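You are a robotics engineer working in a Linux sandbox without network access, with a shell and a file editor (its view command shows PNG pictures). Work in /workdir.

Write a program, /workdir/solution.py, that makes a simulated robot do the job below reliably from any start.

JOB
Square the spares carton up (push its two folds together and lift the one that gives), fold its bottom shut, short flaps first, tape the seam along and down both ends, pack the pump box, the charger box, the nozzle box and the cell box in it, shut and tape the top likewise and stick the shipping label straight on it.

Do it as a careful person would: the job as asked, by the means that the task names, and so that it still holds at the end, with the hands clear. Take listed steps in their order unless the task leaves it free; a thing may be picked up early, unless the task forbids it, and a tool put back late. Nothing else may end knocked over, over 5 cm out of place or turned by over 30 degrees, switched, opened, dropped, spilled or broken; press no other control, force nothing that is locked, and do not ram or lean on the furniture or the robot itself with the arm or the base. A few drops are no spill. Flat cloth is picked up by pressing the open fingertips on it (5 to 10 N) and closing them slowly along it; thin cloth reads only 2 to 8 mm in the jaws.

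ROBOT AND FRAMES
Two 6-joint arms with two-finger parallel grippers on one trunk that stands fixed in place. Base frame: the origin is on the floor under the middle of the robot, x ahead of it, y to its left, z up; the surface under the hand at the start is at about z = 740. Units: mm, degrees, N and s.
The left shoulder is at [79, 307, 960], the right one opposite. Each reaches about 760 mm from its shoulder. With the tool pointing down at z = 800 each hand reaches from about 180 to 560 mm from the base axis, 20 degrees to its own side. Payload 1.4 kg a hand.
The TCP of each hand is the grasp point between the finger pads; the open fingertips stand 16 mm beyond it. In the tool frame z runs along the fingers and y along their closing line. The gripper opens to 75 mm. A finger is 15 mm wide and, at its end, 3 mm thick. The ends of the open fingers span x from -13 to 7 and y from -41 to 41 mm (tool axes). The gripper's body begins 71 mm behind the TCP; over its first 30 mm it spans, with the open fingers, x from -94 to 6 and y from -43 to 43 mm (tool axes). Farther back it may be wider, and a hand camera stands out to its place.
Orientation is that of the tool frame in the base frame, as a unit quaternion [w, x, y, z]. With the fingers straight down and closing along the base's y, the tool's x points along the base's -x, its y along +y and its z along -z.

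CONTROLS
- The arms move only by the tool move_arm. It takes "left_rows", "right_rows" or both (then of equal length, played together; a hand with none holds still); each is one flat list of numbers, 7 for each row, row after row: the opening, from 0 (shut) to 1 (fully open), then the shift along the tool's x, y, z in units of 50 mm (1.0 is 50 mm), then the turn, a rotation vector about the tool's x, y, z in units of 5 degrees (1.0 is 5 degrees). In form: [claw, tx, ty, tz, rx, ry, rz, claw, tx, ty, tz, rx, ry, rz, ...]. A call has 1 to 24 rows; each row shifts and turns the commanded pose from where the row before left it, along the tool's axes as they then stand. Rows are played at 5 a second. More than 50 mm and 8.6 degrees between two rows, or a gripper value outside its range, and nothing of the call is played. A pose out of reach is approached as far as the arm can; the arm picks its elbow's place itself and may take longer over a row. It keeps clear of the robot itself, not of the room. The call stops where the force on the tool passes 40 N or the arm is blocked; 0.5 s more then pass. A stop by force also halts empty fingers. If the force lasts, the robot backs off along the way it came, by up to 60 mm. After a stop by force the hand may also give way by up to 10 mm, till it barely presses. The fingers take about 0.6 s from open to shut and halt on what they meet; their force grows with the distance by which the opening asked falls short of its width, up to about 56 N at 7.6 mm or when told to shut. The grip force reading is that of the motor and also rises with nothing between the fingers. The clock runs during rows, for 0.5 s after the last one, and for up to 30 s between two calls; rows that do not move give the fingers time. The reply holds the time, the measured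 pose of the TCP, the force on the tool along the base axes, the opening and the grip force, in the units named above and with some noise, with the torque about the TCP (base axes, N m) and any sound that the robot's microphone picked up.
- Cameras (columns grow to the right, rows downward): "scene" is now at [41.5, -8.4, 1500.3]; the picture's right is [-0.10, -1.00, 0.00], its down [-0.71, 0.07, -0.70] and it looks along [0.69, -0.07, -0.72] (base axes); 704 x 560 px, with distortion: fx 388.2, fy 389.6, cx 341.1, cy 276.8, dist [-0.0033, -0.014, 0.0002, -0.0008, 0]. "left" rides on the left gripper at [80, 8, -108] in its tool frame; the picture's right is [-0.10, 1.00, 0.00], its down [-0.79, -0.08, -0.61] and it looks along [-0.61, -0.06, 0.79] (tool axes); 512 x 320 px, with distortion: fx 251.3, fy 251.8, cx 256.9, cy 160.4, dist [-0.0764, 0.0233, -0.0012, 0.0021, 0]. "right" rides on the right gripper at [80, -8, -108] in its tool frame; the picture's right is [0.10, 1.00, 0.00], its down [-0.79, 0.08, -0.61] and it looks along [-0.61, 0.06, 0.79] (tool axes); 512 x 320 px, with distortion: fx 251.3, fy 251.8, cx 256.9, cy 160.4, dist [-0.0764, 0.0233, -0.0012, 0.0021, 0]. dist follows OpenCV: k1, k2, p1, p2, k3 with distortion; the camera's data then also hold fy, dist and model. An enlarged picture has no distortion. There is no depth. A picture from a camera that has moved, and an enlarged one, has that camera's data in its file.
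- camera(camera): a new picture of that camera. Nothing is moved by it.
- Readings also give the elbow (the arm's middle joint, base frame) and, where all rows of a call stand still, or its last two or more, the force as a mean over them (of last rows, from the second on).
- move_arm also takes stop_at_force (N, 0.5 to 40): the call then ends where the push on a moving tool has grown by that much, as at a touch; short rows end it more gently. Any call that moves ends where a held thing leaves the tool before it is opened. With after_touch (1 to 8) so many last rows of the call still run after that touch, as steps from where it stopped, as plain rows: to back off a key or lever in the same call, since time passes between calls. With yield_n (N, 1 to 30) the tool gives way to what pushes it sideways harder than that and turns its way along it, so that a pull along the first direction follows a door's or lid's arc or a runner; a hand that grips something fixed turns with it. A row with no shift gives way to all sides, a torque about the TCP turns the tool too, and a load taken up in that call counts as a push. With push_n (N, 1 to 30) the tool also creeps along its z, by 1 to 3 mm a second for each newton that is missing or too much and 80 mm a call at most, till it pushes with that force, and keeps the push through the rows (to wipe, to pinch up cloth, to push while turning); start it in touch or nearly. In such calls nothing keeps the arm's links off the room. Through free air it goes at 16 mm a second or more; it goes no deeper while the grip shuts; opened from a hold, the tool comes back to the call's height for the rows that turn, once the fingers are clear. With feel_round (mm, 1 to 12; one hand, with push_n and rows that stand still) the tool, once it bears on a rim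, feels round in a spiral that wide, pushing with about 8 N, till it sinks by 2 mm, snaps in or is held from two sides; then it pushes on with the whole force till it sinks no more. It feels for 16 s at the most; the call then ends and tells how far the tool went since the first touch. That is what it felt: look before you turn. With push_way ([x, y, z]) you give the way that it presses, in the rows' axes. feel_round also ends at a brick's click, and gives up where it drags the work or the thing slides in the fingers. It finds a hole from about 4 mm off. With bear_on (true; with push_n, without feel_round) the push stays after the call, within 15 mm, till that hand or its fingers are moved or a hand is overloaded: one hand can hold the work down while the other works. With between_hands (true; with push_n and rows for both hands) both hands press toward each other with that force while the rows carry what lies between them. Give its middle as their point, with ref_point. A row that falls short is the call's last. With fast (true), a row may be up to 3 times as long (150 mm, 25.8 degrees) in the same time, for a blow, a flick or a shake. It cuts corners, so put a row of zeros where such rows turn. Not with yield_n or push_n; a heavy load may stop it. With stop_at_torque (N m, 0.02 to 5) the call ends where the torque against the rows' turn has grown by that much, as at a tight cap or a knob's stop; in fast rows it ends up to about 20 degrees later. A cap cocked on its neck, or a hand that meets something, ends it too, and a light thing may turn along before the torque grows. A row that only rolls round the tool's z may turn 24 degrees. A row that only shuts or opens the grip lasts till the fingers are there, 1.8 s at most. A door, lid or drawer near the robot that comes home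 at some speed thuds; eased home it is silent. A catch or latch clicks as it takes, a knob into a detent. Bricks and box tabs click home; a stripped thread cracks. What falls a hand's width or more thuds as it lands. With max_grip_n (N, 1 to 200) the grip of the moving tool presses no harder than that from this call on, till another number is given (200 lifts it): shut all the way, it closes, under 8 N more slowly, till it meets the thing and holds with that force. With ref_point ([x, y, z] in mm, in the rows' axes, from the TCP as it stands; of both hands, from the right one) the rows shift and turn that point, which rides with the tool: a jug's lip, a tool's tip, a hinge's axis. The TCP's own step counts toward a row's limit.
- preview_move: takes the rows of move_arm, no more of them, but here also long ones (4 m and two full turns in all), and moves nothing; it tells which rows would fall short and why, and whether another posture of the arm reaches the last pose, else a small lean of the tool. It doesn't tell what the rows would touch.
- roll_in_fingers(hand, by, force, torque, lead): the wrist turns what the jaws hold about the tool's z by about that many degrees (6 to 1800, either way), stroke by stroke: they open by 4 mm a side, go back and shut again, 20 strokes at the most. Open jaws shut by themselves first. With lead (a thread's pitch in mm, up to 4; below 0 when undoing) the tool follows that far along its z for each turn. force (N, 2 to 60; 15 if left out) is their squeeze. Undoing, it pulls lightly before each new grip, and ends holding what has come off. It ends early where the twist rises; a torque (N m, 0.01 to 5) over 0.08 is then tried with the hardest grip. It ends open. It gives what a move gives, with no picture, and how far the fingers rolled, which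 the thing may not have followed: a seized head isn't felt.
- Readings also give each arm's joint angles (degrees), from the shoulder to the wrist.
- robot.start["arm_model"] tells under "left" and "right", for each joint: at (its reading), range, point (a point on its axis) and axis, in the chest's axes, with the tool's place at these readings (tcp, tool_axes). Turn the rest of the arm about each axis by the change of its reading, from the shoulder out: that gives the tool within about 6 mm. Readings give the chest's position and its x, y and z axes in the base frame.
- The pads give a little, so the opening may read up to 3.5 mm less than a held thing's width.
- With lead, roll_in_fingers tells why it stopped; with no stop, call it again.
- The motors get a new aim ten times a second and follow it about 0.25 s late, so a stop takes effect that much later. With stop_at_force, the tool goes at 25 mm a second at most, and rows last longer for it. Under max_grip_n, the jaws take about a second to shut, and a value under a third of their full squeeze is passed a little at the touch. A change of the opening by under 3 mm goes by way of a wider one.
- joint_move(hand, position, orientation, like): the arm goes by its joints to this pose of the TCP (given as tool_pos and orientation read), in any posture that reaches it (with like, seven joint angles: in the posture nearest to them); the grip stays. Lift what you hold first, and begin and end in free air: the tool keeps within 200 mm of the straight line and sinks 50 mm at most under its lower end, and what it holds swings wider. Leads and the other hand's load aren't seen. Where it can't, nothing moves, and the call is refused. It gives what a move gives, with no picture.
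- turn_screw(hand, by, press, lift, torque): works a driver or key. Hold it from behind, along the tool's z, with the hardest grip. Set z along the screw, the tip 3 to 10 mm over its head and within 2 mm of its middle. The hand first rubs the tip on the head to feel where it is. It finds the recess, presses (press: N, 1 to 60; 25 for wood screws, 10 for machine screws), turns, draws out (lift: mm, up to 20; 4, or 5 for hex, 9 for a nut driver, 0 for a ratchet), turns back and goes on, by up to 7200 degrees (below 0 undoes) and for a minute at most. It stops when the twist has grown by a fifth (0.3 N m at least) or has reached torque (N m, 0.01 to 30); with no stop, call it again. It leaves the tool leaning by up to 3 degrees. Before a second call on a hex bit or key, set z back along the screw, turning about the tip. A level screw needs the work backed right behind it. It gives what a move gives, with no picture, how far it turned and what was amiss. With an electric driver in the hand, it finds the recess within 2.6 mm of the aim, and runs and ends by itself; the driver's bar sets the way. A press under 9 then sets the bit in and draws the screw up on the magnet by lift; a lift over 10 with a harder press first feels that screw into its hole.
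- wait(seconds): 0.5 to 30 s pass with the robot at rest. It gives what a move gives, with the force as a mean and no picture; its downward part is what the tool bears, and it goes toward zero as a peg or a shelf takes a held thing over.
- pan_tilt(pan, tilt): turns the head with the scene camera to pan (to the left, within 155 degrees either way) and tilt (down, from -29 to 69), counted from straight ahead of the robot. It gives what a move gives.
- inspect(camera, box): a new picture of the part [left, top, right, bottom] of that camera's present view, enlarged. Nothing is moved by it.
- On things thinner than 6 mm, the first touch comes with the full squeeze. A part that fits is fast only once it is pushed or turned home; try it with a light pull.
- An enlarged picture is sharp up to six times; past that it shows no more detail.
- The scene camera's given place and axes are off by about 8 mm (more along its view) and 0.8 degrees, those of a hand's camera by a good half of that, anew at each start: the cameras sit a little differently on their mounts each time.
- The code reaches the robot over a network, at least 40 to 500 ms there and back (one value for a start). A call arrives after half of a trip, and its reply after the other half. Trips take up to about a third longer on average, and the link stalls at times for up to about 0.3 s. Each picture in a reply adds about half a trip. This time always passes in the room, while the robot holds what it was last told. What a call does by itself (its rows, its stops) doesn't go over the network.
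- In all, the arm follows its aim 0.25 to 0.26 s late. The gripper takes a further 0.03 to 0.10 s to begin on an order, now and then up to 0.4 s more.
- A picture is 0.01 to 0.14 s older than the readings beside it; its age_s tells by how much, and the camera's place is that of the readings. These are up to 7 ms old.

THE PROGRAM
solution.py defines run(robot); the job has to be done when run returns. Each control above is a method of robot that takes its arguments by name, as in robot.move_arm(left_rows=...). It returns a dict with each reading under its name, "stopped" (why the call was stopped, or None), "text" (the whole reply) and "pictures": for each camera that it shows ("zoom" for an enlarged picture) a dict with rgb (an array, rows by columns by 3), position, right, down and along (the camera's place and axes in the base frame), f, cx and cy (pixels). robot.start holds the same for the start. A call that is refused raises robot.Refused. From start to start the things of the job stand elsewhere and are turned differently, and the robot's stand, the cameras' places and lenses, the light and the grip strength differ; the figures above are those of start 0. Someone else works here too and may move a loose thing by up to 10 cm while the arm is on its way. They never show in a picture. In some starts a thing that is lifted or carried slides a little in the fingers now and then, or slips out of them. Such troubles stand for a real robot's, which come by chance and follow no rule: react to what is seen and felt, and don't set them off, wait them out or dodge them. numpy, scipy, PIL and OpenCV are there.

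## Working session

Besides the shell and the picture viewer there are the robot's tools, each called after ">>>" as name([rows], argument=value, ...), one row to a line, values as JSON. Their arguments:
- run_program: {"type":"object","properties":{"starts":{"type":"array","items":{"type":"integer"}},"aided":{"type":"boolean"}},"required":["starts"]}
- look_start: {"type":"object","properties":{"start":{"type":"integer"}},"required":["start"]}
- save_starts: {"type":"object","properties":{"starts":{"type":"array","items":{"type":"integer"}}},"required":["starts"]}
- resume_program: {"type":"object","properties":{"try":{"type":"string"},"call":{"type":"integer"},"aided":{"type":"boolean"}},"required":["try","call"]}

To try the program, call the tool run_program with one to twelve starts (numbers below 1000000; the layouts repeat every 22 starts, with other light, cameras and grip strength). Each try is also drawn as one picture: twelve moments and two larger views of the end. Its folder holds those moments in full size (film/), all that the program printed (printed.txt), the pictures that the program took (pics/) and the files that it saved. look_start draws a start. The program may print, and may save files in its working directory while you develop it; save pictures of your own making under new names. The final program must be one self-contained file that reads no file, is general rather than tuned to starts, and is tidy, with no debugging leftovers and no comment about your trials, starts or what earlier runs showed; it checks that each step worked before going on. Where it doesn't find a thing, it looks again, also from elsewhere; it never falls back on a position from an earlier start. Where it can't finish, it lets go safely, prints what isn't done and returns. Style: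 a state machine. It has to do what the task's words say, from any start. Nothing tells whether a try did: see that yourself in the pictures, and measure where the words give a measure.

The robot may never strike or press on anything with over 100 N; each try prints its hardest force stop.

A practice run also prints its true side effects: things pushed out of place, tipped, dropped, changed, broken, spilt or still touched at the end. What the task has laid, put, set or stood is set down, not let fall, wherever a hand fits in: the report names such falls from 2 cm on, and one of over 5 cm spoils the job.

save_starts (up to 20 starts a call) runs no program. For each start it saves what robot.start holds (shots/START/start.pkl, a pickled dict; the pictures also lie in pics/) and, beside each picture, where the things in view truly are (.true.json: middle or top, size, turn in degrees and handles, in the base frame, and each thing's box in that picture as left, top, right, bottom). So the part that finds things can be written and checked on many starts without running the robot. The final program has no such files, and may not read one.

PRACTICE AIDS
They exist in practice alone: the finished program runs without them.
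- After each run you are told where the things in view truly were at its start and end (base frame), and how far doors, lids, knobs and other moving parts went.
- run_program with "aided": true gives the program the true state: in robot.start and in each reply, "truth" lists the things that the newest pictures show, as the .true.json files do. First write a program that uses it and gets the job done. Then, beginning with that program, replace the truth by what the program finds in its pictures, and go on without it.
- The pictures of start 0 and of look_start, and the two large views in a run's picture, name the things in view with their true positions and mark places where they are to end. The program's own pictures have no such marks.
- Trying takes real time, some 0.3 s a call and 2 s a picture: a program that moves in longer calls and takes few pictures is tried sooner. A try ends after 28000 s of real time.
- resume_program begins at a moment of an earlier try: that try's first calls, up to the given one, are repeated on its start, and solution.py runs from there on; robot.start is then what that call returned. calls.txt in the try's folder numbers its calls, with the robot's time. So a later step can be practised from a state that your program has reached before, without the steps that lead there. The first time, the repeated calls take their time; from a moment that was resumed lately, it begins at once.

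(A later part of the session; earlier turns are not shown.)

```bash
cd /workdir; sed -n 330,620p src/6_job.py
```

```text
            if not getattr(self,'mock',0) and not 215 < np.linalg.norm(self.left.tip() - self.right.tip()) < 285:
                raise Trouble("the carton is not between the hands")
        self.carton = result
        self.body.move({arm: plan.free[-1] for arm, plan in plans.items()}, pace=8.0)
        self.let_go({arm: result.along * arm.side for arm in plans})
        self.park()

    def stand(self):
        """Stands the squared carton on its top flaps."""
        tube = self.carton
        result = Carton(*self.spot, CARRY_YAW, True)

        def reach_down(angle):
            c, s = np.abs(cos_sin(angle))
            return (HALF_HEIGHT + FLAP) * c + (HALF_WIDTH + CARD / 2) * s

        across = [middle + off for middle in (90, 270) for off in (-30, -15, 0, 15, 30)]
        self.carry_out(*self.carry((tube.middle(), tube.yaw), (result.centre, result.yaw), (-90, 0), reach_down,
                                   across), result)
        return self.fold_short

    def fold_pair(self, sides, up, moment, angles):
        """Folds two facing flaps inward together, so that their pushes cancel."""
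        carton, room = self.carton, self.room()
        sides = dict(zip(self.body.arms, sides))
        best = None
        for aside in (0, 30, -30):
            touches = {arm: [] for arm in sides}
            for share in np.linspace(0, 1, 7):
                bent = carton.folded(**{side: carton.flaps[side] + (angles - carton.flaps[side]) * share
                                        for side in sides.values()})
                for arm, side in sides.items():
                    point, into = bent.on_flap(side, up, aside)
                    force = into * moment / up * 1000 * min(1, 0.15 + share * 3)
                    touches[arm].append(Touch(point, into, force, room + bent.blocks()))
            plans = self.pair("fold", touches[self.left], touches[self.right])
            if best is None or total_cost(plans) < total_cost(best[0]):
                best = plans, touches
            if total_cost(plans) < 1:
                break
        plans, touches = best
        self.engage(plans, touches)
        self.play(plans, "fold")
        self.body.wait(5)
        self.body.move({arm: plan.free[:2:-1] for arm, plan in plans.items()}, pace=10.0)
        self.carton = carton.folded(**dict.fromkeys(sides.values(), angles * 0.6))
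        self.let_go({arm: -touches[arm][3].into for arm in plans})
        self.park()

    def fold_short(self):
        carton = self.carton = self.eyes.carton(self.carton)
        if min(carton.flaps[side] for side in SHORT_FLAPS) < 45:
            self.fold_pair(SHORT_FLAPS, 60, 0.22, 110)
            return self.fold_short
        return self.crease_short

    def crease_short(self):
        """Pinches a short flap against its wall, far past shut, so that it springs back to shut."""
        carton = self.carton = self.eyes.carton(self.carton)
        springy = [(arm, side) for arm, side in zip(self.body.arms, SHORT_FLAPS) if carton.flaps[side] < 87]
        if not springy:
            return self.fold_long
        arm, side = springy[0]
        middle, out, half = carton.hinge(side)
        choices = []
        for lean, forward, sign in itertools.product((15, 20, 25, 30), range(-60, 61, 10), (1, -1)):
            c, s = cos_sin(lean)
            closing = -out * c + UP * s
            choices.append(tool_axes(turn(closing, forward) @ (-out * s - UP * c), closing * sign))
        first = min(carton.flaps[side], 85)
        stages = [(first, 58, 75), ((first + 107) / 2, 58, 70), (107, 55, 62), (125, 51, 50), (137, 47, 40),
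                  (152, 42, 24)]
        best = None
        for aside, sign in itertools.product((0, 25, 45), (1, -1)):
            touches = []
            for angle, up, opening in stages:
                bent = carton.folded(**{side: angle})
                blocks = self.room() + [block for block, name in zip(bent.blocks(), list(SIDES) * 2) if name != side]
                touches.append(Touch(bent.on_flap(side, up, aside)[0], -UP, -UP * 3, blocks, opening, sign, ANYHOW))
            plan = arm.plan(touches, np.array(choices[sign < 0::2]), swivel=0)
            if best is None or plan.cost + aside / 200 < best[0]:
                best = plan.cost + aside / 200, plan, touches
        _, plan, touches = best
        self.note("crease", {arm: plan})
        self.engage({arm: plan}, {arm: touches})
        for q, touch in zip(plan.pressing, touches):
            arm.opening = touch.opening
            self.body.move({arm: q}, pace=6.0)
            self.trace("crease", touch.opening)
        self.body.wait(6)
        for k in (3, 1):
            arm.opening = touches[k].opening
            self.body.move({arm: plan.free[k]}, pace=8.0)
        self.carton = carton.folded(**{side: 90})
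        self.body.move({arm: arm.shifted(arm.told, -plan.axes[0][:, 2] * 50)})
        self.park(arm)
        return self.crease_short

    def fold_long(self):
        carton = self.carton = self.eyes.carton(self.carton)
        if abs(carton.yaw - TAPING_YAW) > 6:
            self.swivel_carton(TAPING_YAW)
            return self.fold_long
        if min(carton.flaps[side] for side in LONG_FLAPS) < 38:
            self.fold_pair(LONG_FLAPS, 62, 0.45, 84)
            return self.fold_long
        return self.fetch_gun

    def swivel_carton(self, yaw):
        """Turns the carton on the table by pushing its end walls near opposite corners."""
        carton, room, touches = self.carton, self.room(), {self.left: [], self.right: []}
        shift = carton.along[:2] * np.clip((self.spot - carton.centre[:2]) @ carton.along[:2], -50, 50)
        for share in np.linspace(0, 1, 4):
            moved = carton.moved(*(carton.centre[:2] + shift * share), carton.yaw + (yaw - carton.yaw) * share)
            for arm in touches:
                into = -moved.along * arm.side
                point = moved.centre - into * (HALF_LENGTH + CARD / 2) + UP * 22
                point -= moved.across * arm.side * math.copysign(52, yaw - carton.yaw)
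                touches[arm].append(Touch(point, into, into * 0.3, room + moved.blocks()))
        plans = self.pair("swivel", touches[self.left], touches[self.right])
        self.engage(plans, touches)
        self.play(plans, "swivel")
        self.carton = moved
        self.let_go({arm: moved.along * arm.side for arm in plans})
        self.park()

    # ---- the tape gun

    def gun_joints(self, gun, grip):
        return self.right.joints(*grip.tool_pose(gun.origin, gun.axes))

    def gun_cost(self, gun, grip):
        """How tight it is to take or lay the gun there with that grip."""
        q = self.gun_joints(gun, grip)
        both = np.array([q, self.right.shifted(q, UP * 60)])
        return self.right.cost(both, both, self.room("gun") + self.carton.blocks(), opening=55).max()

    def gun_rest(self):
        """A place near its own where the gun lies so that the hand can take it either way round."""
        home, room, options = self.gun_home, self.room("gun")[1:], []
        roll = home.origin + home.axes @ ROLL
        for dx, dy, yaw in itertools.product(range(-120, 21, 20), range(-20, 81, 25), range(30, 101, 10)):
            gun = Gun(*(roll + vec(dx, dy, 0) - yawed(yaw) @ ROLL)[:2], yaw)
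            balls = placed(GUN_BALLS, gun.origin, gun.axes)
            gap = min(gaps_to_blocks(balls, room).min(), gaps_to_balls(balls, vec(*self.spot, TABLE_Z, 200)[None]).min())
            cost = self.gun_cost(gun, TAPING_GRIP) + math.exp(min(10, (15 - gap) / 15))
            options.append((cost + abs(yaw - home.yaw) / 400 - dx / 1000, gun))
        return min(options, key=lambda option: option[0])[1]

    def take_gun(self, grip):
        arm, q = self.right, self.gun_joints(self.gun, grip)
        arm.opening = arm.width = 55.0
        self.travel(arm, arm.shifted(q, UP * 60))
        self.body.trim(arm, q)
        self.body.grip(arm, 0.0)
        if not 18 < arm.width < 26:
            self.body.grip(arm, 55.0)
            raise Trouble("the gun's handle is not between the fingers")
        self.gun, self.grip, arm.load = None, grip, grip.load
        self.body.move({arm: arm.bearing(arm.shifted(q, UP * 25))}, pace=8.0)

    def lay_gun(self, gun):
        arm, q = self.right, self.gun_joints(gun, self.grip)
        self.travel(arm, arm.shifted(q, UP * 25))
        self.body.move({arm: [arm.bearing(q), q]}, pace=5.0)
        self.gun, self.grip, arm.load = gun, None, NO_LOAD
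        self.body.grip(arm, 55.0)
        self.body.move({arm: arm.shifted(q, UP * 60)})

    def move_gun(self, goal):
        """Lifts the gun a little and lays it elsewhere."""
        if self.grip is None:
            self.take_gun(min(CARRYING_GRIPS, key=lambda g: self.gun_cost(self.gun, g) + self.gun_cost(goal, g)))
        self.lay_gun(goal)
        self.park()

    def fetch_gun(self):
        """Takes the gun with the hand's camera toward the roll; it is turned first if the wrist can't do that."""
        if self.grip is TAPING_GRIP:
            return self.tape
        if self.grip is None:
            self.gun = self.eyes.gun(self.gun)
            if self.gun_cost(self.gun, TAPING_GRIP) < 1.5:
                self.take_gun(TAPING_GRIP)
                return self.tape
        self.move_gun(self.gun_rest())
        return self.fetch_gun

    def tape(self):
        """The left hand holds the flaps shut while the roller goes up one end, along the seam and down the other."""
        left, right, body = self.left, self.right, self.body
        self.park(left)
        carton = self.carton = self.eyes.carton(self.carton)
        _, steps = self.plan_taping(carton)
        self.note("tape", {left: steps["hold"][1]})
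        self.note("anchor", {left: steps["anchor"][1]})
        touches, hold = steps["hold"]
        self.engage({left: hold}, {left: touches})
        for q, touch in zip(hold.pressing, touches):
            left.opening = touch.opening
            body.move({left: q}, pace=8.0)
        carton = self.carton = self.eyes.carton(carton.folded(far=90, near=90))
        if min(carton.flaps[side] for side in LONG_FLAPS) < 78:
            raise Trouble("the long flaps are not held shut")
        first = self.roller_path(carton, UP_THE_END[:1])[0][0]
        self.travel(right, first)
        body.trim(right, first)
        offset = right.pose(right.told)[0] - right.pose(right.bearing(first))[0]
        offset += carton.across * ((carton.top - self.eyes.roller()) @ carton.across)

        def roll(stations):
            free, pressing = self.roller_path(carton, stations, offset)
            for q in right.bearing(free) + pressing - free:
                body.sounds = ""
                body.move({right: q}, pace=8.0, settle=1)
                self.trace("roll")

        roll(UP_THE_END + ON_TO_THE_TOP)
        left.opening = FULL_OPENING
        self.let_go({left: UP})
        touches, anchor = steps["anchor"]
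        self.engage({left: anchor}, {left: touches})
        self.play({left: anchor}, "anchor")
        roll(ALONG_THE_TOP + DOWN_THE_END + OFF_THE_END)
        self.let_go({left: UP})
        return self.put_gun_down

    def put_gun_down(self):
        self.park(self.left)
        self.lay_gun(self.gun_rest())
        self.park()
        return None


    def roller_path(self, carton, stations, offset=NO_FORCE):
        """The right arm's joints, without and with the push, that take the gun's roller through stations."""
        free, pressing = [], []
        for along, up, tilt, push_along, push_up in stations:
            axes = taping_axes(carton.along, tilt)
            roller = carton.top + carton.along * along + UP * up + offset
            free.append(self.right.joints(*TAPING_GRIP.tool_pose(roller - axes @ ROLLER, axes)))
            pressing.append(free[-1] + self.right.give(free[-1], roller, carton.along * push_along + UP * push_up))
        return np.array(free), np.array(pressing)

    def plan_taping(self, carton):
        """The cost of taping a carton that stands so, and the left hand's touches and plans for it."""
        shut = carton.folded(**dict.fromkeys(SIDES, 90))
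        room, held, self.right.load = self.room("gun"), self.right.load, TAPING_GRIP.load
        cost, swept = 0.0, {}
        for name, stations in (("hold", UP_THE_END + ON_TO_THE_TOP), ("anchor", ALONG_THE_TOP + DOWN_THE_END)):
            free, pressing = self.roller_path(carton, stations)
            cost += self.right.cost(free, pressing, room, opening=22).max()
            swept[name] = thinned(self.right.balls(free, 22)[0])
        self.right.load = held
        blocks = room + shut.blocks()
        hold = [Touch(carton.top + carton.along * 75 + UP * up, -UP, -UP * force, blocks, opening)
                for up, force, opening in ((60, 0, 75), (30, 7, 72), (0, 16, 62))]
        leans = itertools.product(range(-56, 57, 7), (-1, 1))
        choices = np.array([tool_axes(turn(carton.across, lean) @ -UP, carton.across * sign) for lean, sign in leans])
        steps = {"hold": (hold, self.left.plan(hold, choices, [swept["hold"]] * 3, swivel=0))}
        for along, across in ((85, 48), (95, 62), (60, 62)):
            point = carton.top + carton.along * along + carton.across * across
            anchor = [Touch(point, -UP, carton.along * 2 - UP * 16, blocks)]
            plan = self.left.plan(anchor, None, [swept["anchor"]])
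            if "anchor" not in steps or plan.cost + 0.3 < steps["anchor"][1].cost:
                steps["anchor"] = anchor, plan
        self.costs = cost, steps["hold"][1].cost, steps["anchor"][1].cost
        return cost + sum(plan.cost for _, plan in steps.values()), steps

    def trace(self, *words):
        pass


def total_cost(plans):
    return sum(plan.cost for plan in plans.values())


def box_corners(block):
    return block.centre + np.array(list(itertools.product((-1, 1), repeat=3))) * block.half @ block.axes.T
```

```bash
cd /workdir; cat dev/hooks.py dev/build.py dev/mock.py
```

```text
# ================= DEV HOOKS
import pickle, time
np.set_printoptions(precision=1,suppress=True,linewidth=190)
class Proxy:
    def __init__(s,r): s.r=r;s.start=r.start;s.Refused=r.Refused;s.truth={};s.t=r.start.get('t',0);s.n=0;s.last=r.start;s.eat(r.start)
    def eat(s,x):
        s.t=x.get('t',s.t);s.last=x
        if 'truth' in x:
            T=x['truth'];T=T['things'] if isinstance(T,dict) else T
            s.fresh=set()
            for t in T: s.truth[t['name']]=dict(t,at=s.t)
        if x.get('stopped'): print('  !! stop',s.t,x['stopped'][:75],x.get('left_contact_force'),x.get('right_contact_force'))
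        for l in x.get('text','').split('\n'):
            if 'out of reach' in l: print('  !!',l[:200])
        return x
    def __getattr__(s,k):
        f=getattr(s.r,k)
        def g(**kw): s.n+=1;return s.eat(f(**kw))
        return g
def dump(o,seen):
    if isinstance(o,(Proxy,)): return ('@proxy',)
    if o is NO_LOAD: return ('@noload',)
    if isinstance(o,Arm) and id(o) in seen: return ('@arm',o.name)
    if isinstance(o,Body) and id(o) in seen: return ('@body',)
    if isinstance(o,tuple) and hasattr(o,'_fields'): return ('@nt',type(o).__name__,[dump(v,seen) for v in o])
    if isinstance(o,Counter): return o
    if isinstance(o,dict): return ('@dict',[(dump(k,seen),dump(v,seen)) for k,v in o.items()])
    if isinstance(o,(list,tuple)): return ('@'+type(o).__name__,[dump(v,seen) for v in o])
    if type(o).__module__==Job.__module__ and hasattr(o,'__dict__'):
        seen.add(id(o));return ('@obj',type(o).__name__,{k:dump(v,seen) for k,v in o.__dict__.items()})
    return o
def undump(o,job,proxy):
    if not(isinstance(o,tuple) and o and isinstance(o[0],str) and o[0][0]=='@'): return o
    u=lambda v:undump(v,job,proxy);k=o[0]
    if k=='@proxy': return proxy
    if k=='@noload': return NO_LOAD
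    if k=='@arm': return getattr(job.body,o[1])
    if k=='@body': return job.body
    if k=='@nt': return globals()[o[1]](*map(u,o[2]))
    if k=='@dict': return {u(a):u(b) for a,b in o[1]}
    if k=='@list': return [u(v) for v in o[1]]
    if k=='@tuple': return tuple(u(v) for v in o[1])
    C=globals()[o[1]]
    x={'Job':job,'DevJob':job,'Body':job.body,'Eyes':job.eyes,'TruthEyes':job.eyes}.get(o[1]) or (getattr(job.body,o[2]['name']) if o[1]=='Arm' else C.__new__(C))
    for a,b in o[2].items(): setattr(x,a,u(b))
    return x
def tval(P,n):
    t=P.truth.get(n);return t
def true_carton(P,guess):
    t={k[14:]:v for k,v in P.truth.items() if k.startswith('spares carton') and 'centre' in v};c=lambda n:vec(*t[n]['centre'])
    if isinstance(guess,Tube):
        w=max((k for k in t if k.endswith('wall')),key=lambda k:t[k]['at']);ang=t[w]['now'] if 'back' not in w else 180-t[w]['now']
        if '' in t: return Tube(*c('')[:2],t['']['yaw']+90,ang)
        k=Tube(0,0,heading(c('left top flap')-c('left bottom flap')),ang)
        return Tube(*(c('back wall')-k.slope()*2*HALF_WIDTH)[:2],k.yaw,ang)
    up='top' if not guess.stilts else 'bottom';new=max(v['at'] for v in t.values())
    if t['']['at']<new-0.01: print('   (front wall is old)')
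    yaw=guess.yaw+wrap(t['']['yaw']+90-guess.yaw,180);ex=yawed(yaw)[:,0];m=1 if (c('')-guess.centre)@ex<0 else -1
    C=c('')+ex*m*HALF_WIDTH;names={'left':'left','right':'right','front':'near' if m>0 else 'far','back':'far' if m>0 else 'near'}
    fl=dict(guess.flaps)
    for k,n in names.items():
        if f'{k} {up} flap' in t: fl[n]=t[f'{k} {up} flap']['now']
    return Carton(*C[:2],yaw,guess.stilts,fl)
def cstr(c):
    if isinstance(c,Tube): return 'tube %s yaw %.1f ang %.1f'%(c.foot[:2],c.yaw,c.angle)
    return 'carton %s yaw %.1f '%(c.centre[:2],c.yaw)+' '.join('%s %.0f'%(k[0],v) for k,v in c.flaps.items())
def brief(P):
    t={k[14:]:v for k,v in P.truth.items() if k.startswith('spares carton') and 'centre' in v}
    if not t: return ''
    new=max(v['at'] for v in t.values());t={k:v for k,v in t.items() if v['at']==new}
    s=' '.join('%s=%g'%(''.join(w[0] for w in k.split()),v['now']) for k,v in sorted(t.items()) if 'now' in v and abs(v['now'])>2.5 and k not in('back wall','right wall'))
    f=t.get('');return (('%s y%g t%g '%(f['centre'],f['yaw'],f['tilt'])) if f else '')+s+(' (old)' if new<P.t-0.01 else '')
class TruthEyes(Eyes):
    def snap(s,P=None,kind='',guess=None,truth=None):
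        r=s.body.robot
        if P is None: return s.body.take(r.camera(camera='scene'))
    def calibrate(s):
        b=s.body;b.take(b.robot.pan_tilt(pan=-12.0,tilt=50.0))
        for a in b.arms: a.opening=0.0
        b.move({a:PARKED for a in b.arms},pace=40.)
    def survey(s):
        s.snap()
        T=s.body.robot.truth;T.setdefault('carton leaflet',dict(centre=[686,-135,873],yaw=-90));T.setdefault('red tape gun',dict(centre=[494,-456,769],yaw=10));p=T['carton leaflet'];yaw=p['yaw']+90;f=vec(*p['centre'])-yawed(yaw)@vec(96,0,0)
        return (f[0],f[1],yaw),s.label(),s.gun(),{n:s.box(n) for n in BOX_SIZES},true_carton(s.body.robot,Tube(0,0,0,0))
    def label(s):
        t=s.body.robot.truth['shipping label'];return Block(vec(*t['centre']),yawed(t['yaw']+90),vec(57,38,0))
    def gun(s,guess=None):
        if guess: s.snap()
        t=s.body.robot.truth['red tape gun'];return Gun(*t['centre'][:2],t['yaw'])
    def box(s,n):
        t=s.body.robot.truth[n+' box'];return box_block(n,*t['centre'][:2],t['yaw'])
    def carton(s,guess):
        r=s.snap();c=true_carton(s.body.robot,guess)
        if 'pictures' in r:
            p=r['pictures']['scene'];m=guess.middle() if isinstance(guess,Tube) else guess.top;d=m-p['position']
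            u,v=[p['f']*(d@vec(*p[k]))/(d@vec(*p['along']))+p[o] for k,o in(('right','cx'),('down','cy'))]
            z=s.body.robot.inspect(camera='scene',box=[int(u-130),int(v-95),int(u+130),int(v+112)])['pictures']['zoom']
            pickle.dump((dict(p),dict(z),dump(guess,set()),dump(c,set()),[a.read for a in s.body.arms]),open('look_%06.1f.pkl'%s.body.robot.t,'wb'))
        print('  see',cstr(c),'|',brief(s.body.robot));return c
    tube=carton
    def roller(s):
        s.snap();A=s.body.right;o,G=TAPING_GRIP.gun_pose(*A.pose());t=s.body.robot.truth['red tape gun'];d=vec(*t['centre'])-o
        print('  gun true-read',d,t.get('tilt'),t.get('yaw'),heading(G[:,0]),math.degrees(math.acos(G[2,2])));return o+G@ROLLER+d*196/55*0+d
class DevJob(Job):
    def note(s,what,plans):
        print('  plan',what,' '.join('%s %.2f (%d,%d)-(%d,%d)'%(a.name[0],p.cost,*[v for R in(p.axes[0],p.axes[-1]) for v in(heading(R[:,2]),-math.degrees(math.asin(R[2,2])))]) for a,p in plans.items()))
    def trace(s,*w):
        if w[0]=='roll':
            if VERBOSE is not True and 'roll' not in VERBOSE: return
            A=s.right;o,G=TAPING_GRIP.gun_pose(*A.pose());ro=o+G@ROLLER;c=s.carton;t=s.body.robot.truth['red tape gun']
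            print('    roll',(ro-c.top)@c.axes,'t %.0f'%math.degrees(math.atan2(-G[:,0]@c.along,-G[2,0])),'F',A.push(ro)@c.axes,'d',(vec(*t['centre'])-o)@c.axes if t['at']==s.body.robot.t else '','w',A.width,s.body.sounds[:30],brief(s.body.robot));return
        if VERBOSE is True or w[0] in VERBOSE: print('   ',*['%.1f'%x if isinstance(x,float) else x for x in w],*['%s%s'%(a.name[0],a.push(a.tip())) for a in s.body.arms if np.abs(a.told-PARKED).max()>8],brief(s.body.robot))
def run(robot):
    P=Proxy(robot);job=DevJob(P)
    if TRUTH: job.eyes=TruthEyes(job.body)
    state=job.survey;saves=[]
    if RESUME:
        saves=[x for x in pickle.load(open(f'/workdir/runs/{RESUME}/states.pkl','rb')) if x[0]<=P.t+0.05]
        t,name,d,truth=saves.pop();undump(d,job,P);P.truth=truth|P.truth;state=getattr(job,STATE or name);job.body.take(robot.start);print('resume',t,P.t,name)
    n=0;count={}
    try:
        while state and state.__name__!=UNTIL:
            saves.append((P.t,state.__name__,dump(job,set()),dict(P.truth)));pickle.dump(saves,open('states.pkl','wb'))
            count[state.__name__]=count.get(state.__name__,0)+1
            if count[state.__name__]>MAXREP: print('too many');break
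            print('==',state.__name__,'t',P.t)
            state=job.step(state) if RECOVER else (job.visits.update([state.__name__]),state())[1]
    except Trouble as e:
        print('TROUBLE',e)
    saves.append((P.t,state.__name__ if state else 'end',dump(job,set()),dict(P.truth)));pickle.dump(saves,open('states.pkl','wb'))
#!/usr/bin/env python3
"""build.py [final] [KEY=value ...]; at=RUN:state[:k] prints the call to resume from"""
import sys,glob,pickle,py_compile,os
src=''.join(open(f).read() for f in sorted(glob.glob('/workdir/src/[0-9]*.py')))
if 'final' in sys.argv:
    open('/workdir/solution.py','w').write(src.rstrip()+'\n')
else:
    o=dict(TRUTH='True',RESUME='None',STATE='None',UNTIL='None',VERBOSE='()',MAXREP='5',RECOVER='False');extra=''
    for a in sys.argv[1:]:
        k,v=a.split('=',1)
        if k=='at':
            run,st,*n=v.split(':');run=os.path.basename(glob.glob('/workdir/runs/'+run+'*')[0])
            t=[x[0] for x in pickle.load(open(f'/workdir/runs/{run}/states.pkl','rb')) if x[1]==st][int(n[0]) if n else 0]
            c=[l.split() for l in open(f'/workdir/runs/{run}/calls.txt')];c=[x for x in c if x and x[0].isdigit() and float(x[1])<=t+0.051]
            print('resume',run,'call',c[-1][0],c[-1][1],t);o['RESUME']=repr(run)
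        elif k=='x': extra+=open('/workdir/dev/'+v).read()
        elif k in('STATE','UNTIL'): o[k]=repr(v)
        elif k=='VERBOSE': o[k]='True' if v=='1' else repr(tuple(v.split(',')))
        else: o[k]=v
    open('/workdir/solution.py','w').write(src+''.join(f'{k}={v}\n' for k,v in o.items())+open('/workdir/dev/hooks.py').read()+extra)
py_compile.compile('/workdir/solution.py',doraise=True)
"""kinematic mock: python3 mock.py layouts... ; uses ../solution.py (dev build)"""
import sys,json,pickle,os,time,io,contextlib
os.chdir('/tmp');exec(compile(open('/workdir/solution.py').read(),'solution.py','exec'))
def layout(s):
    d={}
    for cam in ('left','right','scene'):
        T=json.load(open(f'/workdir/shots/{s}/pics/000_{cam}.true.json'));T=T['things'] if isinstance(T,dict) else T
        d.update({t['name']:t for t in T})
    f=f'/workdir/runs/039_start{s+22}/log.pkl'
    if os.path.exists(f): d.update(pickle.load(open(f,'rb'))['truth'])
    tb=true_carton(type('P',(),dict(truth={k:dict(v,at=0) for k,v in d.items()}))(),Tube(0,0,0,0))
    sh=d.get('folded teal t-shirt',dict(centre=[257,446]))['centre'];sx=round((sh[0]-7)/50)*50+7;sy=round((sh[1]+4)/50)*50-4
    d.setdefault('carton leaflet',dict(name='carton leaflet',centre=[sx+382,sy-631,873],yaw=-90))
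    d.setdefault('red tape gun',dict(name='red tape gun',centre=[tb.foot[0]+69+(60 if s==8 else 0),tb.foot[1]-406,769],yaw=10))
    return d,tb
class Mock:
    class Refused(Exception): pass
    def __init__(s,lay):
        s.A={n:Arm(n) for n in('left','right')};st=pickle.load(open(f'/workdir/shots/{lay}/start.pkl','rb'))
        s.q={n:np.delete(np.array(st[n+'_joint angles']),2) for n in s.A};s.w={n:75. for n in s.A};s.t=0;s.truth,s.tube=layout(lay);s.start=s.reply();s.start['truth']=list(s.truth.values())
    def reply(s):
        r=dict(t=round(s.t,1),stopped=None,text='')
        for n in s.A: r[n+'_joint angles']=np.insert(s.q[n],2,0).tolist();r[n+'_grip_width']=s.w[n]
        return r
    def move_arm(s,**k):
        for n,A in s.A.items():
            if n+'_rows' in k:
                p,R=A.pose(s.q[n]);rows=np.reshape(k[n+'_rows'],(-1,7));assert len(rows)<=24
                for r in rows:
                    assert np.linalg.norm(r[1:4])<=1 and np.linalg.norm(r[4:])*5<=8.6 and 0<=r[0]<=1,r
                    p=p+R@r[1:4]*50;R=R@rotation_of(r[4:]*5)
                s.q[n]=A.joints(p,R);s.w[n]=r[0]*75 if r[0] or A.pose(s.q[n])[0][2]>800 and s.w[n]!=22 or s.w[n]<5 else 22
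        s.t+=len(rows)*.2+.7;return s.reply()
    def wait(s,seconds): s.t+=seconds;return s.reply()
    def __getattr__(s,k): return lambda **kw:s.reply()
class MockEyes(TruthEyes):
    def survey(s): r=TruthEyes.survey(s);return r[:4]+(s.body.robot.r.tube,)
    def carton(s,g): return g
    tube=carton
    def roller(s): o,G=TAPING_GRIP.gun_pose(*s.body.right.pose());return o+G@ROLLER
    def gun(s,g=None): return g or TruthEyes.gun(s)
if os.path.exists('/workdir/dev/mock_extra.py'): exec(open('/workdir/dev/mock_extra.py').read())
TruthEyes_=TruthEyes
def go(lay):
    P=Proxy(Mock(lay));job=DevJob(P);job.eyes=MockEyes(job.body);state=job.survey;out=[];t0=time.time();job.trace=lambda *a:None;job.mock=True
    job.note=(lambda w,p:out.append('%s:%s'%(w,'/'.join('%.1f'%min(x.cost,99) for x in p.values())))) if len(LAYS)>1 else job.note
    try:
        for _ in range(80):
            if not state or state.__name__==UNTIL: break
            job.visits[state.__name__]+=1;state=state()
    except Trouble as e: out.append('TROUBLE %s %s'%(state.__name__,e))
    print(lay,job.spot,'%ds %dcalls %.0fcpu'%(P.t,P.n,time.time()-t0),' '.join(out),flush=True)
LAYS=[int(a) for a in sys.argv[1:]] or list(range(22))
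if __name__=='__main__':
    if len(LAYS)==1: go(LAYS[0])
    else:
        import multiprocessing as mp
        with mp.Pool(2) as p: p.map(go,LAYS,1)
```

```bash
cd /workdir; python3 dev/build.py VERBOSE=1 at=048:stand
```

```text
resume 048_start18 call 68 163.9 163.9
```

>>> resume_program(try="048_start18", call=68, aided=true)

```text
start 18: the program ran to its end; ended at 508 s after 158 calls; force stops 0; side effects: sp gun is still touched; picture: runs/052_start18/film.png
truly, at the start (base frame, mm): spares carton middle [425.0, -50.0, 742.0], turned -90.0 degrees; pump box middle [311.0, 191.0, 757.0], turned 59.0 degrees; spares carton inside top [380.0, -50.0, 828.0], turned -90.0 degrees; charger box middle [534.0, 256.0, 757.0], turned 55.0 degrees; nozzle box middle [419.0, 256.0, 754.0], turned 120.0 degrees; cell box middle [472.0, 149.0, 751.0], turned -112.0 degrees; shipping label middle [665.0, 160.0, 815.0], turned -90.0 degrees; spares carton front bottom flap middle [331.0, -50.0, 742.0], turned to 0.0 degrees (shut 90.0, open 0.0); spares carton left bottom flap middle [335.0, -15.0, 749.0], turned to 0.0 degrees (shut 90.0, open 0.0); spares carton back bottom flap middle [331.0, -220.0, 752.0], turned to 0.0 degrees (shut 90.0, open 0.0); spares carton left wall middle [425.0, -15.0, 749.0], turned to 2.0 degrees (shut 90.0, open 0.0); spares carton back wall middle [425.0, -220.0, 752.0], turned to 178.0 degrees (shut 90.0, open 0.0); spares carton front top flap middle [519.0, -50.0, 742.0], turned to 0.0 degrees (shut 90.0, open 0.0); spares carton left top flap middle [515.0, -15.0, 749.0], turned to 0.0 degrees (shut 90.0, open 0.0); spares carton back top flap middle [519.0, -220.0, 752.0], turned to 0.0 degrees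 (shut 90.0, open 0.0); folded teal t-shirt middle [307.0, 496.0, 769.0], turned -89.0 degrees
truly, at the end (base frame, mm): spares carton middle [314.0, -181.0, 876.0], turned -62.0 degrees; pump box middle [311.0, 191.0, 757.0], turned 59.0 degrees; charger box middle [534.0, 256.0, 757.0], turned 55.0 degrees; nozzle box middle [419.0, 256.0, 754.0], turned 120.0 degrees; cell box middle [472.0, 149.0, 751.0], turned -112.0 degrees; shipping label middle [665.0, 160.0, 815.0], turned -90.0 degrees; spares carton left bottom flap middle [353.0, -74.0, 921.0], turned to 92.2 degrees (shut 90.0, open 0.0); red tape gun middle [434.0, -234.0, 1083.0], turned -134.0 degrees; spares carton left wall middle [334.0, -36.0, 876.0], turned to 87.7 degrees (shut 90.0, open 0.0); spares carton front bottom flap middle [352.0, -161.0, 927.0], turned to 90.3 degrees (shut 90.0, open 0.0); spares carton back bottom flap middle [432.0, -125.0, 927.0], turned to 90.3 degrees (shut 90.0, open 0.0); spares carton back wall middle [470.0, -105.0, 876.0], turned to 92.3 degrees (shut 90.0, open 0.0); spares carton right bottom flap middle [431.0, -212.0, 921.0], turned to 92.9 degrees (shut 90.0, open 0.0); spares carton left top flap middle [334.0, -36.0, 786.0], turned to 0.0 degrees (shut 90.0, open 0.0); spares carton front top flap middle [312.0, -182.0, 783.0], turned to -2.3 degrees (shut 90.0, open 0.0); spares carton right wall middle [450.0, -250.0, 876.0], turned to 87.7 degrees (shut 90.0, open 0.0)
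truly, parts that move: spares carton front bottom flap turns from 90 (shut) to 0 (open) degrees: 0 at the start, 0 to 90.3 on the way, 90.3 at the end; spares carton left bottom flap turns from 90 (shut) to 0 (open) degrees: 0 at the start, 0 to 155.2 on the way, 92.2 at the end; spares carton back bottom flap turns from 90 (shut) to 0 (open) degrees: 0 at the start, 0 to 90.4 on the way, 90.3 at the end; spares carton left wall turns from 90 (shut) to 0 (open) degrees: 2 at the start, 2 to 91 on the way, 87.7 at the end; spares carton back wall turns from 90 (shut) to 0 (open) degrees: 178 at the start, 89 to 178 on the way, 92.3 at the end; spares carton front top flap turns from 90 (shut) to 0 (open) degrees: 0 at the start, -2.4 to 2.5 on the way, -2.3 at the end; spares carton left top flap turns from 90 (shut) to 0 (open) degrees: 0 at the start, 0 to 0 on the way, 0 at the end; spares carton back top flap turns from 90 (shut) to 0 (open) degrees: 0 at the start, -1 to 2.2 on the way, 0.6 at the end
83.0, 876.0] y-62 t90 bbf=64.4 fbf=61 lbf=92.3 lw=87.7 rbf=93
    fold 5 l[-2.3 -1.6 -5.5] r[ 1.8  0.9 -5.1] [310.0, -184.0, 876.0] y-62 t90 bbf=77.8 fbf=80 lbf=92.3 lw=87.7 rbf=93
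    fold 6 l[-0.9 -0.7 -6.2] r[-0.2  0.2 -5.8] [307.0, -185.0, 876.0] y-62 t90 bbf=90.3 fbf=90.3 lbf=92.3 lw=87.7 rbf=93
== fold_long t 422.2
  see carton [ 384.6 -144.3] yaw 28.0 l 92 r 93 f 52 n 53 | [308.0, -185.0, 876.0] y-62 t90 
== fetch_gun t 422.2
== fetch_gun t 447.9
== tape t 460.5
  see carton [ 384.6 -144.3] yaw 28.0 l 92 r 93 f 52 n 53 | [308.0, -185.0, 876.0] y-62 t90 fbf=52.6 rbf=93
  plan tape l 0.02 (-62,62)-(-62,62)
  plan anchor l 7.49 (-111,7)-(-111,7)
  see carton [ 385.6 -143.3] yaw 28.0 l 92 r 93 f 90 n 90 | [309.0, -184.0, 876.0] y-62 t90 bbf=90.3 fbf=89.8 lbf=92.2 lw=87.7 rbf=92.9
  gun true-read [-0.9 -5.  -2.4] 87 123.0 118.19773886144625 89.99965715451177
    roll [   3.2 -160.3  -46.4] t -24 F [ 1.3  0.5 -0.1] d [-3.7 -2.9 -2.6] w 21.8  [310.0, -184.0, 876.0] y-62 t90 bbf=90.3 fbf=89.9 lbf=92.2 lw=87.7 rbf=92.9
    roll [   2.  -132.9  -43.9] t -25 F [ 1.9  5.2 -1.2] d [-3.3 -6.4 -2. ] w 21.8 rip [310.0, -183.0, 876.0] y-62 t90 bbf=90.3 fbf=90 lbf=92.2 lw=87.7 rbf=92.9
    roll [   2.1 -132.7  -29.2] t -25 F [0.6 4.3 0.8] d [-3.2 -6.5 -2.2] w 21.8 rip [310.0, -183.0, 876.0] y-62 t90 bbf=90.3 fbf=90.1 lbf=92.2 lw=87.7 rbf=92.9
    roll [   1.9 -132.2   -7.3] t -25 F [0.4 4.2 0.9] d [-3.7 -6.4 -2. ] w 21.8 rip [310.0, -183.0, 876.0] y-62 t90 bbf=90.3 fbf=90.1 lbf=92.2 lw=87.7 rbf=92.9
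    roll [  -1.4 -108.6   15.1] t -29 F [-0.4  0.8  0.4] d [-3.4 -5.7 -2.4] w 21.8  [310.0, -183.0, 876.0] y-62 t90 bbf=90.3 fbf=90.1 lbf=92.2 lw=87.7 rbf=92.9
    roll [   2.7 -116.2   22.8] t -22 F [-1.  -0.2  0.4] d [-4.3 -4.9 -2.7] w 21.8  [310.0, -183.0, 876.0] y-62 t90 bbf=90.3 fbf=90.1 lbf=92.2 lw=87.7 rbf=92.9
    roll [   7.4 -116.9   22.7] t -9 F [-0.1  0.3  0. ] d [-5.  -3.6 -2.4] w 21.8  [310.0, -183.0, 876.0] y-62 t90 bbf=90.3 fbf=90.1 lbf=92.2 lw=87.7 rbf=92.9
    roll [   1.8 -111.4   12.3] t 0 F [ 0.5  0.4 -8. ] d [-4.6 -0.3  0. ] w 21.8 rip [310.0, -183.0, 876.0] y-62 t90 bbf=90.4 fbf=90.3 lbf=92.2 lw=87.7 rbf=92.9
    roll [  4.3 -81.9  12.5] t 1 F [-0.2  1.4 -7.3] d [-6.1 -2.9 -0.4] w 21.8 rip [310.0, -183.0, 876.0] y-62 t90 bbf=90.4 fbf=90.3 lbf=92.2 lw=87.7 rbf=92.9
    roll [  5.2 -51.2  12.5] t 1 F [-0.8  1.2 -6.9] d [-6.  -4.1 -0.3] w 21.8 rip [310.0, -183.0, 876.0] y-62 t90 bbf=90.4 fbf=90.3 lbf=92.2 lw=87.7 rbf=92.9
TROUBLE no room for the hands
```

```bash
cd /workdir; grep -v "^    \(roll\|fold\|crease\) " runs/052_start18/printed.txt | cut -c1-200 | head -70
```

```text
resume 163.9 163.9 stand
== stand t 163.9
  plan carry l 0.29 (-67,11)-(-86,6) r 0.53 (90,22)-(80,15)
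    carry 0 l[-0.1 -5.7  0.6] r[-0.3  7.3  0.1] lw=89.7
    carry 1 l[-0.7 -4.8  1.4] r[-0.1  6.4  0.7] lw=90.1
    carry 2 l[-0.6 -5.   1.2] r[-1.1  5.2  0.9] lw=89.8
    carry 3 l[-0.3 -4.7  1.8] r[-1.4  5.4  1.5] lw=89.7
    carry 4 l[ 0.3 -5.7  0.3] r[-0.3  5.9  1. ] lw=90.4
    carry 5 l[ 0.5 -5.9  1. ] r[-1.2  5.6  0.9] lw=90.5
    carry 6 l[ 0.6 -6.1  0.1] r[-1.5  5.6  1. ] lw=90.9
    carry 7 l[ 0.6 -5.9  0.5] r[-0.9  5.6  0.6] lw=90.8
    carry 8 l[ 0.6 -6.   0.5] r[-1.4  5.5  1. ] lw=90.9
    carry 9 l[ 0.5 -5.9 -0.4] r[-1.1  6.5  1.1] lw=91
== fold_short t 209.6
  see carton [ 385.3 -146.9] yaw 6.0 l 0 r -0 f 0 n 0 | [299.0, -156.0, 876.0] y-84 t90 
  plan fold l 0.06 (-83,8)-(-88,53) r 0.12 (65,27)-(88,55)
== fold_short t 260.5
  see carton [ 387.3 -145.9] yaw 6.0 l 65 r 66 f 0 n 0 | [301.0, -155.0, 876.0] y-84 t90 
== crease_short t 260.5
  see carton [ 387.3 -145.9] yaw 6.0 l 65 r 66 f 0 n 0 | [301.0, -155.0, 876.0] y-84 t90 
  plan crease l 0.09 (-47,54)-(-47,54)
  !! stop 279.8 stopped in row 3 (left hand): the held thing left the tool; the commanded p [5.0, -3.9, 0.3] [1.0, 0.5, -0.6]
== crease_short t 299.7
  see carton [ 390.9 -144.9] yaw 8.0 l 93 r 65 f 0 n 0 | [305.0, -157.0, 876.0] y-82 t90 
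  plan crease r 0.09 (61,54)-(61,54)
  !! stop 315.8 stopped in row 3 (right hand): the held thing left the tool; the commanded  [-0.4, 0.5, 0.0] [-2.1, 2.3, 0.1]
== crease_short t 332.4
  see carton [ 384.4 -136.9] yaw 10.0 l 92 r 94 f 0 n 0 | [299.0, -152.0, 876.0] y-80 t90 
== fold_long t 332.4
  see carton [ 384.4 -136.9] yaw 10.0 l 92 r 94 f 0 n 0 | [299.0, -152.0, 876.0] y-80 t90 
  plan swivel l 0.03 (-91,16)-(-91,16) r 0.04 (78,29)-(78,29)
    swivel 0 l[ 1.3 -4.  -0.8] r[-0.   1.5  0.4] [298.0, -149.0, 876.0] y-79 t90 lbf=92.3 lw=88 rbf=93.4
    swivel 1 l[ 1.2 -4.1 -0.9] r[0.3 1.7 0.1] [301.0, -157.0, 876.0] y-75 t90 lbf=92.3 lw=88 rbf=93.2
    swivel 2 l[ 1.6 -5.6 -1.6] r[0.3 1.6 0. ] [305.0, -171.0, 876.0] y-68 t90 lbf=92.3 lw=88.4 rbf=93.1
    swivel 3 l[ 2.  -6.6 -2. ] r[ 0.5  1.8 -0.1] [308.0, -185.0, 876.0] y-63 t90 lbf=92.3 lw=88.7 rbf=93
== fold_long t 366.4
  see carton [ 385.3 -145.6] yaw 27.0 l 92 r 93 f 0 n 0 | [308.0, -185.0, 876.0] y-63 t90 
  plan fold l 0.13 (-97,21)-(-70,58) r 0.05 (62,24)-(70,39)
== fold_long t 422.2
  see carton [ 384.6 -144.3] yaw 28.0 l 92 r 93 f 52 n 53 | [308.0, -185.0, 876.0] y-62 t90 
== fetch_gun t 422.2
== fetch_gun t 447.9
== tape t 460.5
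  see carton [ 384.6 -144.3] yaw 28.0 l 92 r 93 f 52 n 53 | [308.0, -185.0, 876.0] y-62 t90 fbf=52.6 rbf=93
  plan tape l 0.02 (-62,62)-(-62,62)
  plan anchor l 7.49 (-111,7)-(-111,7)
  see carton [ 385.6 -143.3] yaw 28.0 l 92 r 93 f 90 n 90 | [309.0, -184.0, 876.0] y-62 t90 bbf=90.3 fbf=89.8 lbf=92.2 lw=87.7 rbf=92.9
  gun true-read [-0.9 -5.  -2.4] 87 123.0 118.19773886144625 89.99965715451177
TROUBLE no room for the hands
```

View /workdir/runs/052_start18/film.png

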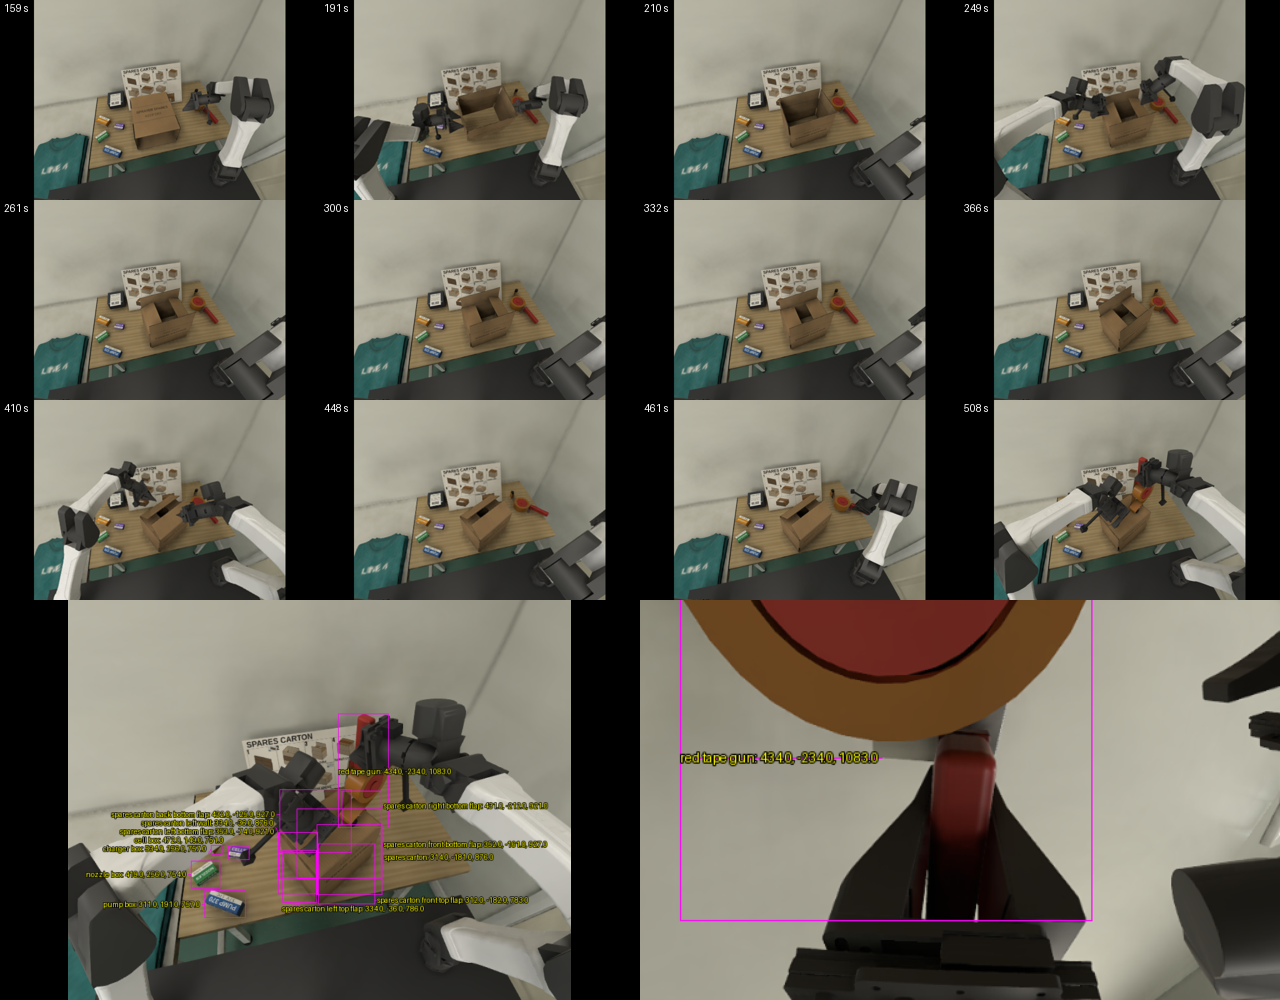

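```bash
cd /workdir; cat dev/t20.py; cat dev/t9.py | head -30
```

```text
import sys;A=sys.argv[1:];sys.argv=sys.argv[:1]
exec(open('/workdir/dev/mock.py').read().split("LAYS=")[0])
def job_for(lay):
    P=Proxy(Mock(lay));job=DevJob(P);job.eyes=MockEyes(job.body);job.note=lambda *a:None;job.trace=lambda *a:None;job.survey();return job
if __name__=='__main__':
  for lay in map(int,A):
    job=job_for(lay);print('lay',lay,'leaflet',np.array(job.leaflet),'spot',job.spot,'gun',job.gun.origin,'box ymin',min(b.centre[1] for b in job.boxes.values()))
    for dx,dy in((0,0),(0,-50)):
      s=''
      for yaw in(22,30,38):
        for st in(True,False):
            c=Carton(job.spot[0]+dx,job.spot[1]+dy,yaw,st);job.plan_taping(c);s+=' '+'/'.join('%.1f'%min(x,99) for x in job.costs)
        s+=' |'
      print(dx,dy,s,flush=True)
import json
for s in range(22):
    d={}
    for cam in ('left','right','scene'):
        T=json.load(open(f'/workdir/shots/{s}/pics/000_{cam}.true.json'));T=T['things'] if isinstance(T,dict) else T
        d.update({t['name']:t for t in T})
    f=lambda n:'%4d,%4d,%4d'%(*d[n]['centre'][:2],d[n]['yaw']) if n in d else ' '*14
    print('%2d'%s,f('spares carton'),'|',*[f(n+' box')+' |' for n in('pump','charger','nozzle','cell')],f('shipping label'),'|',f('red tape gun'))
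```

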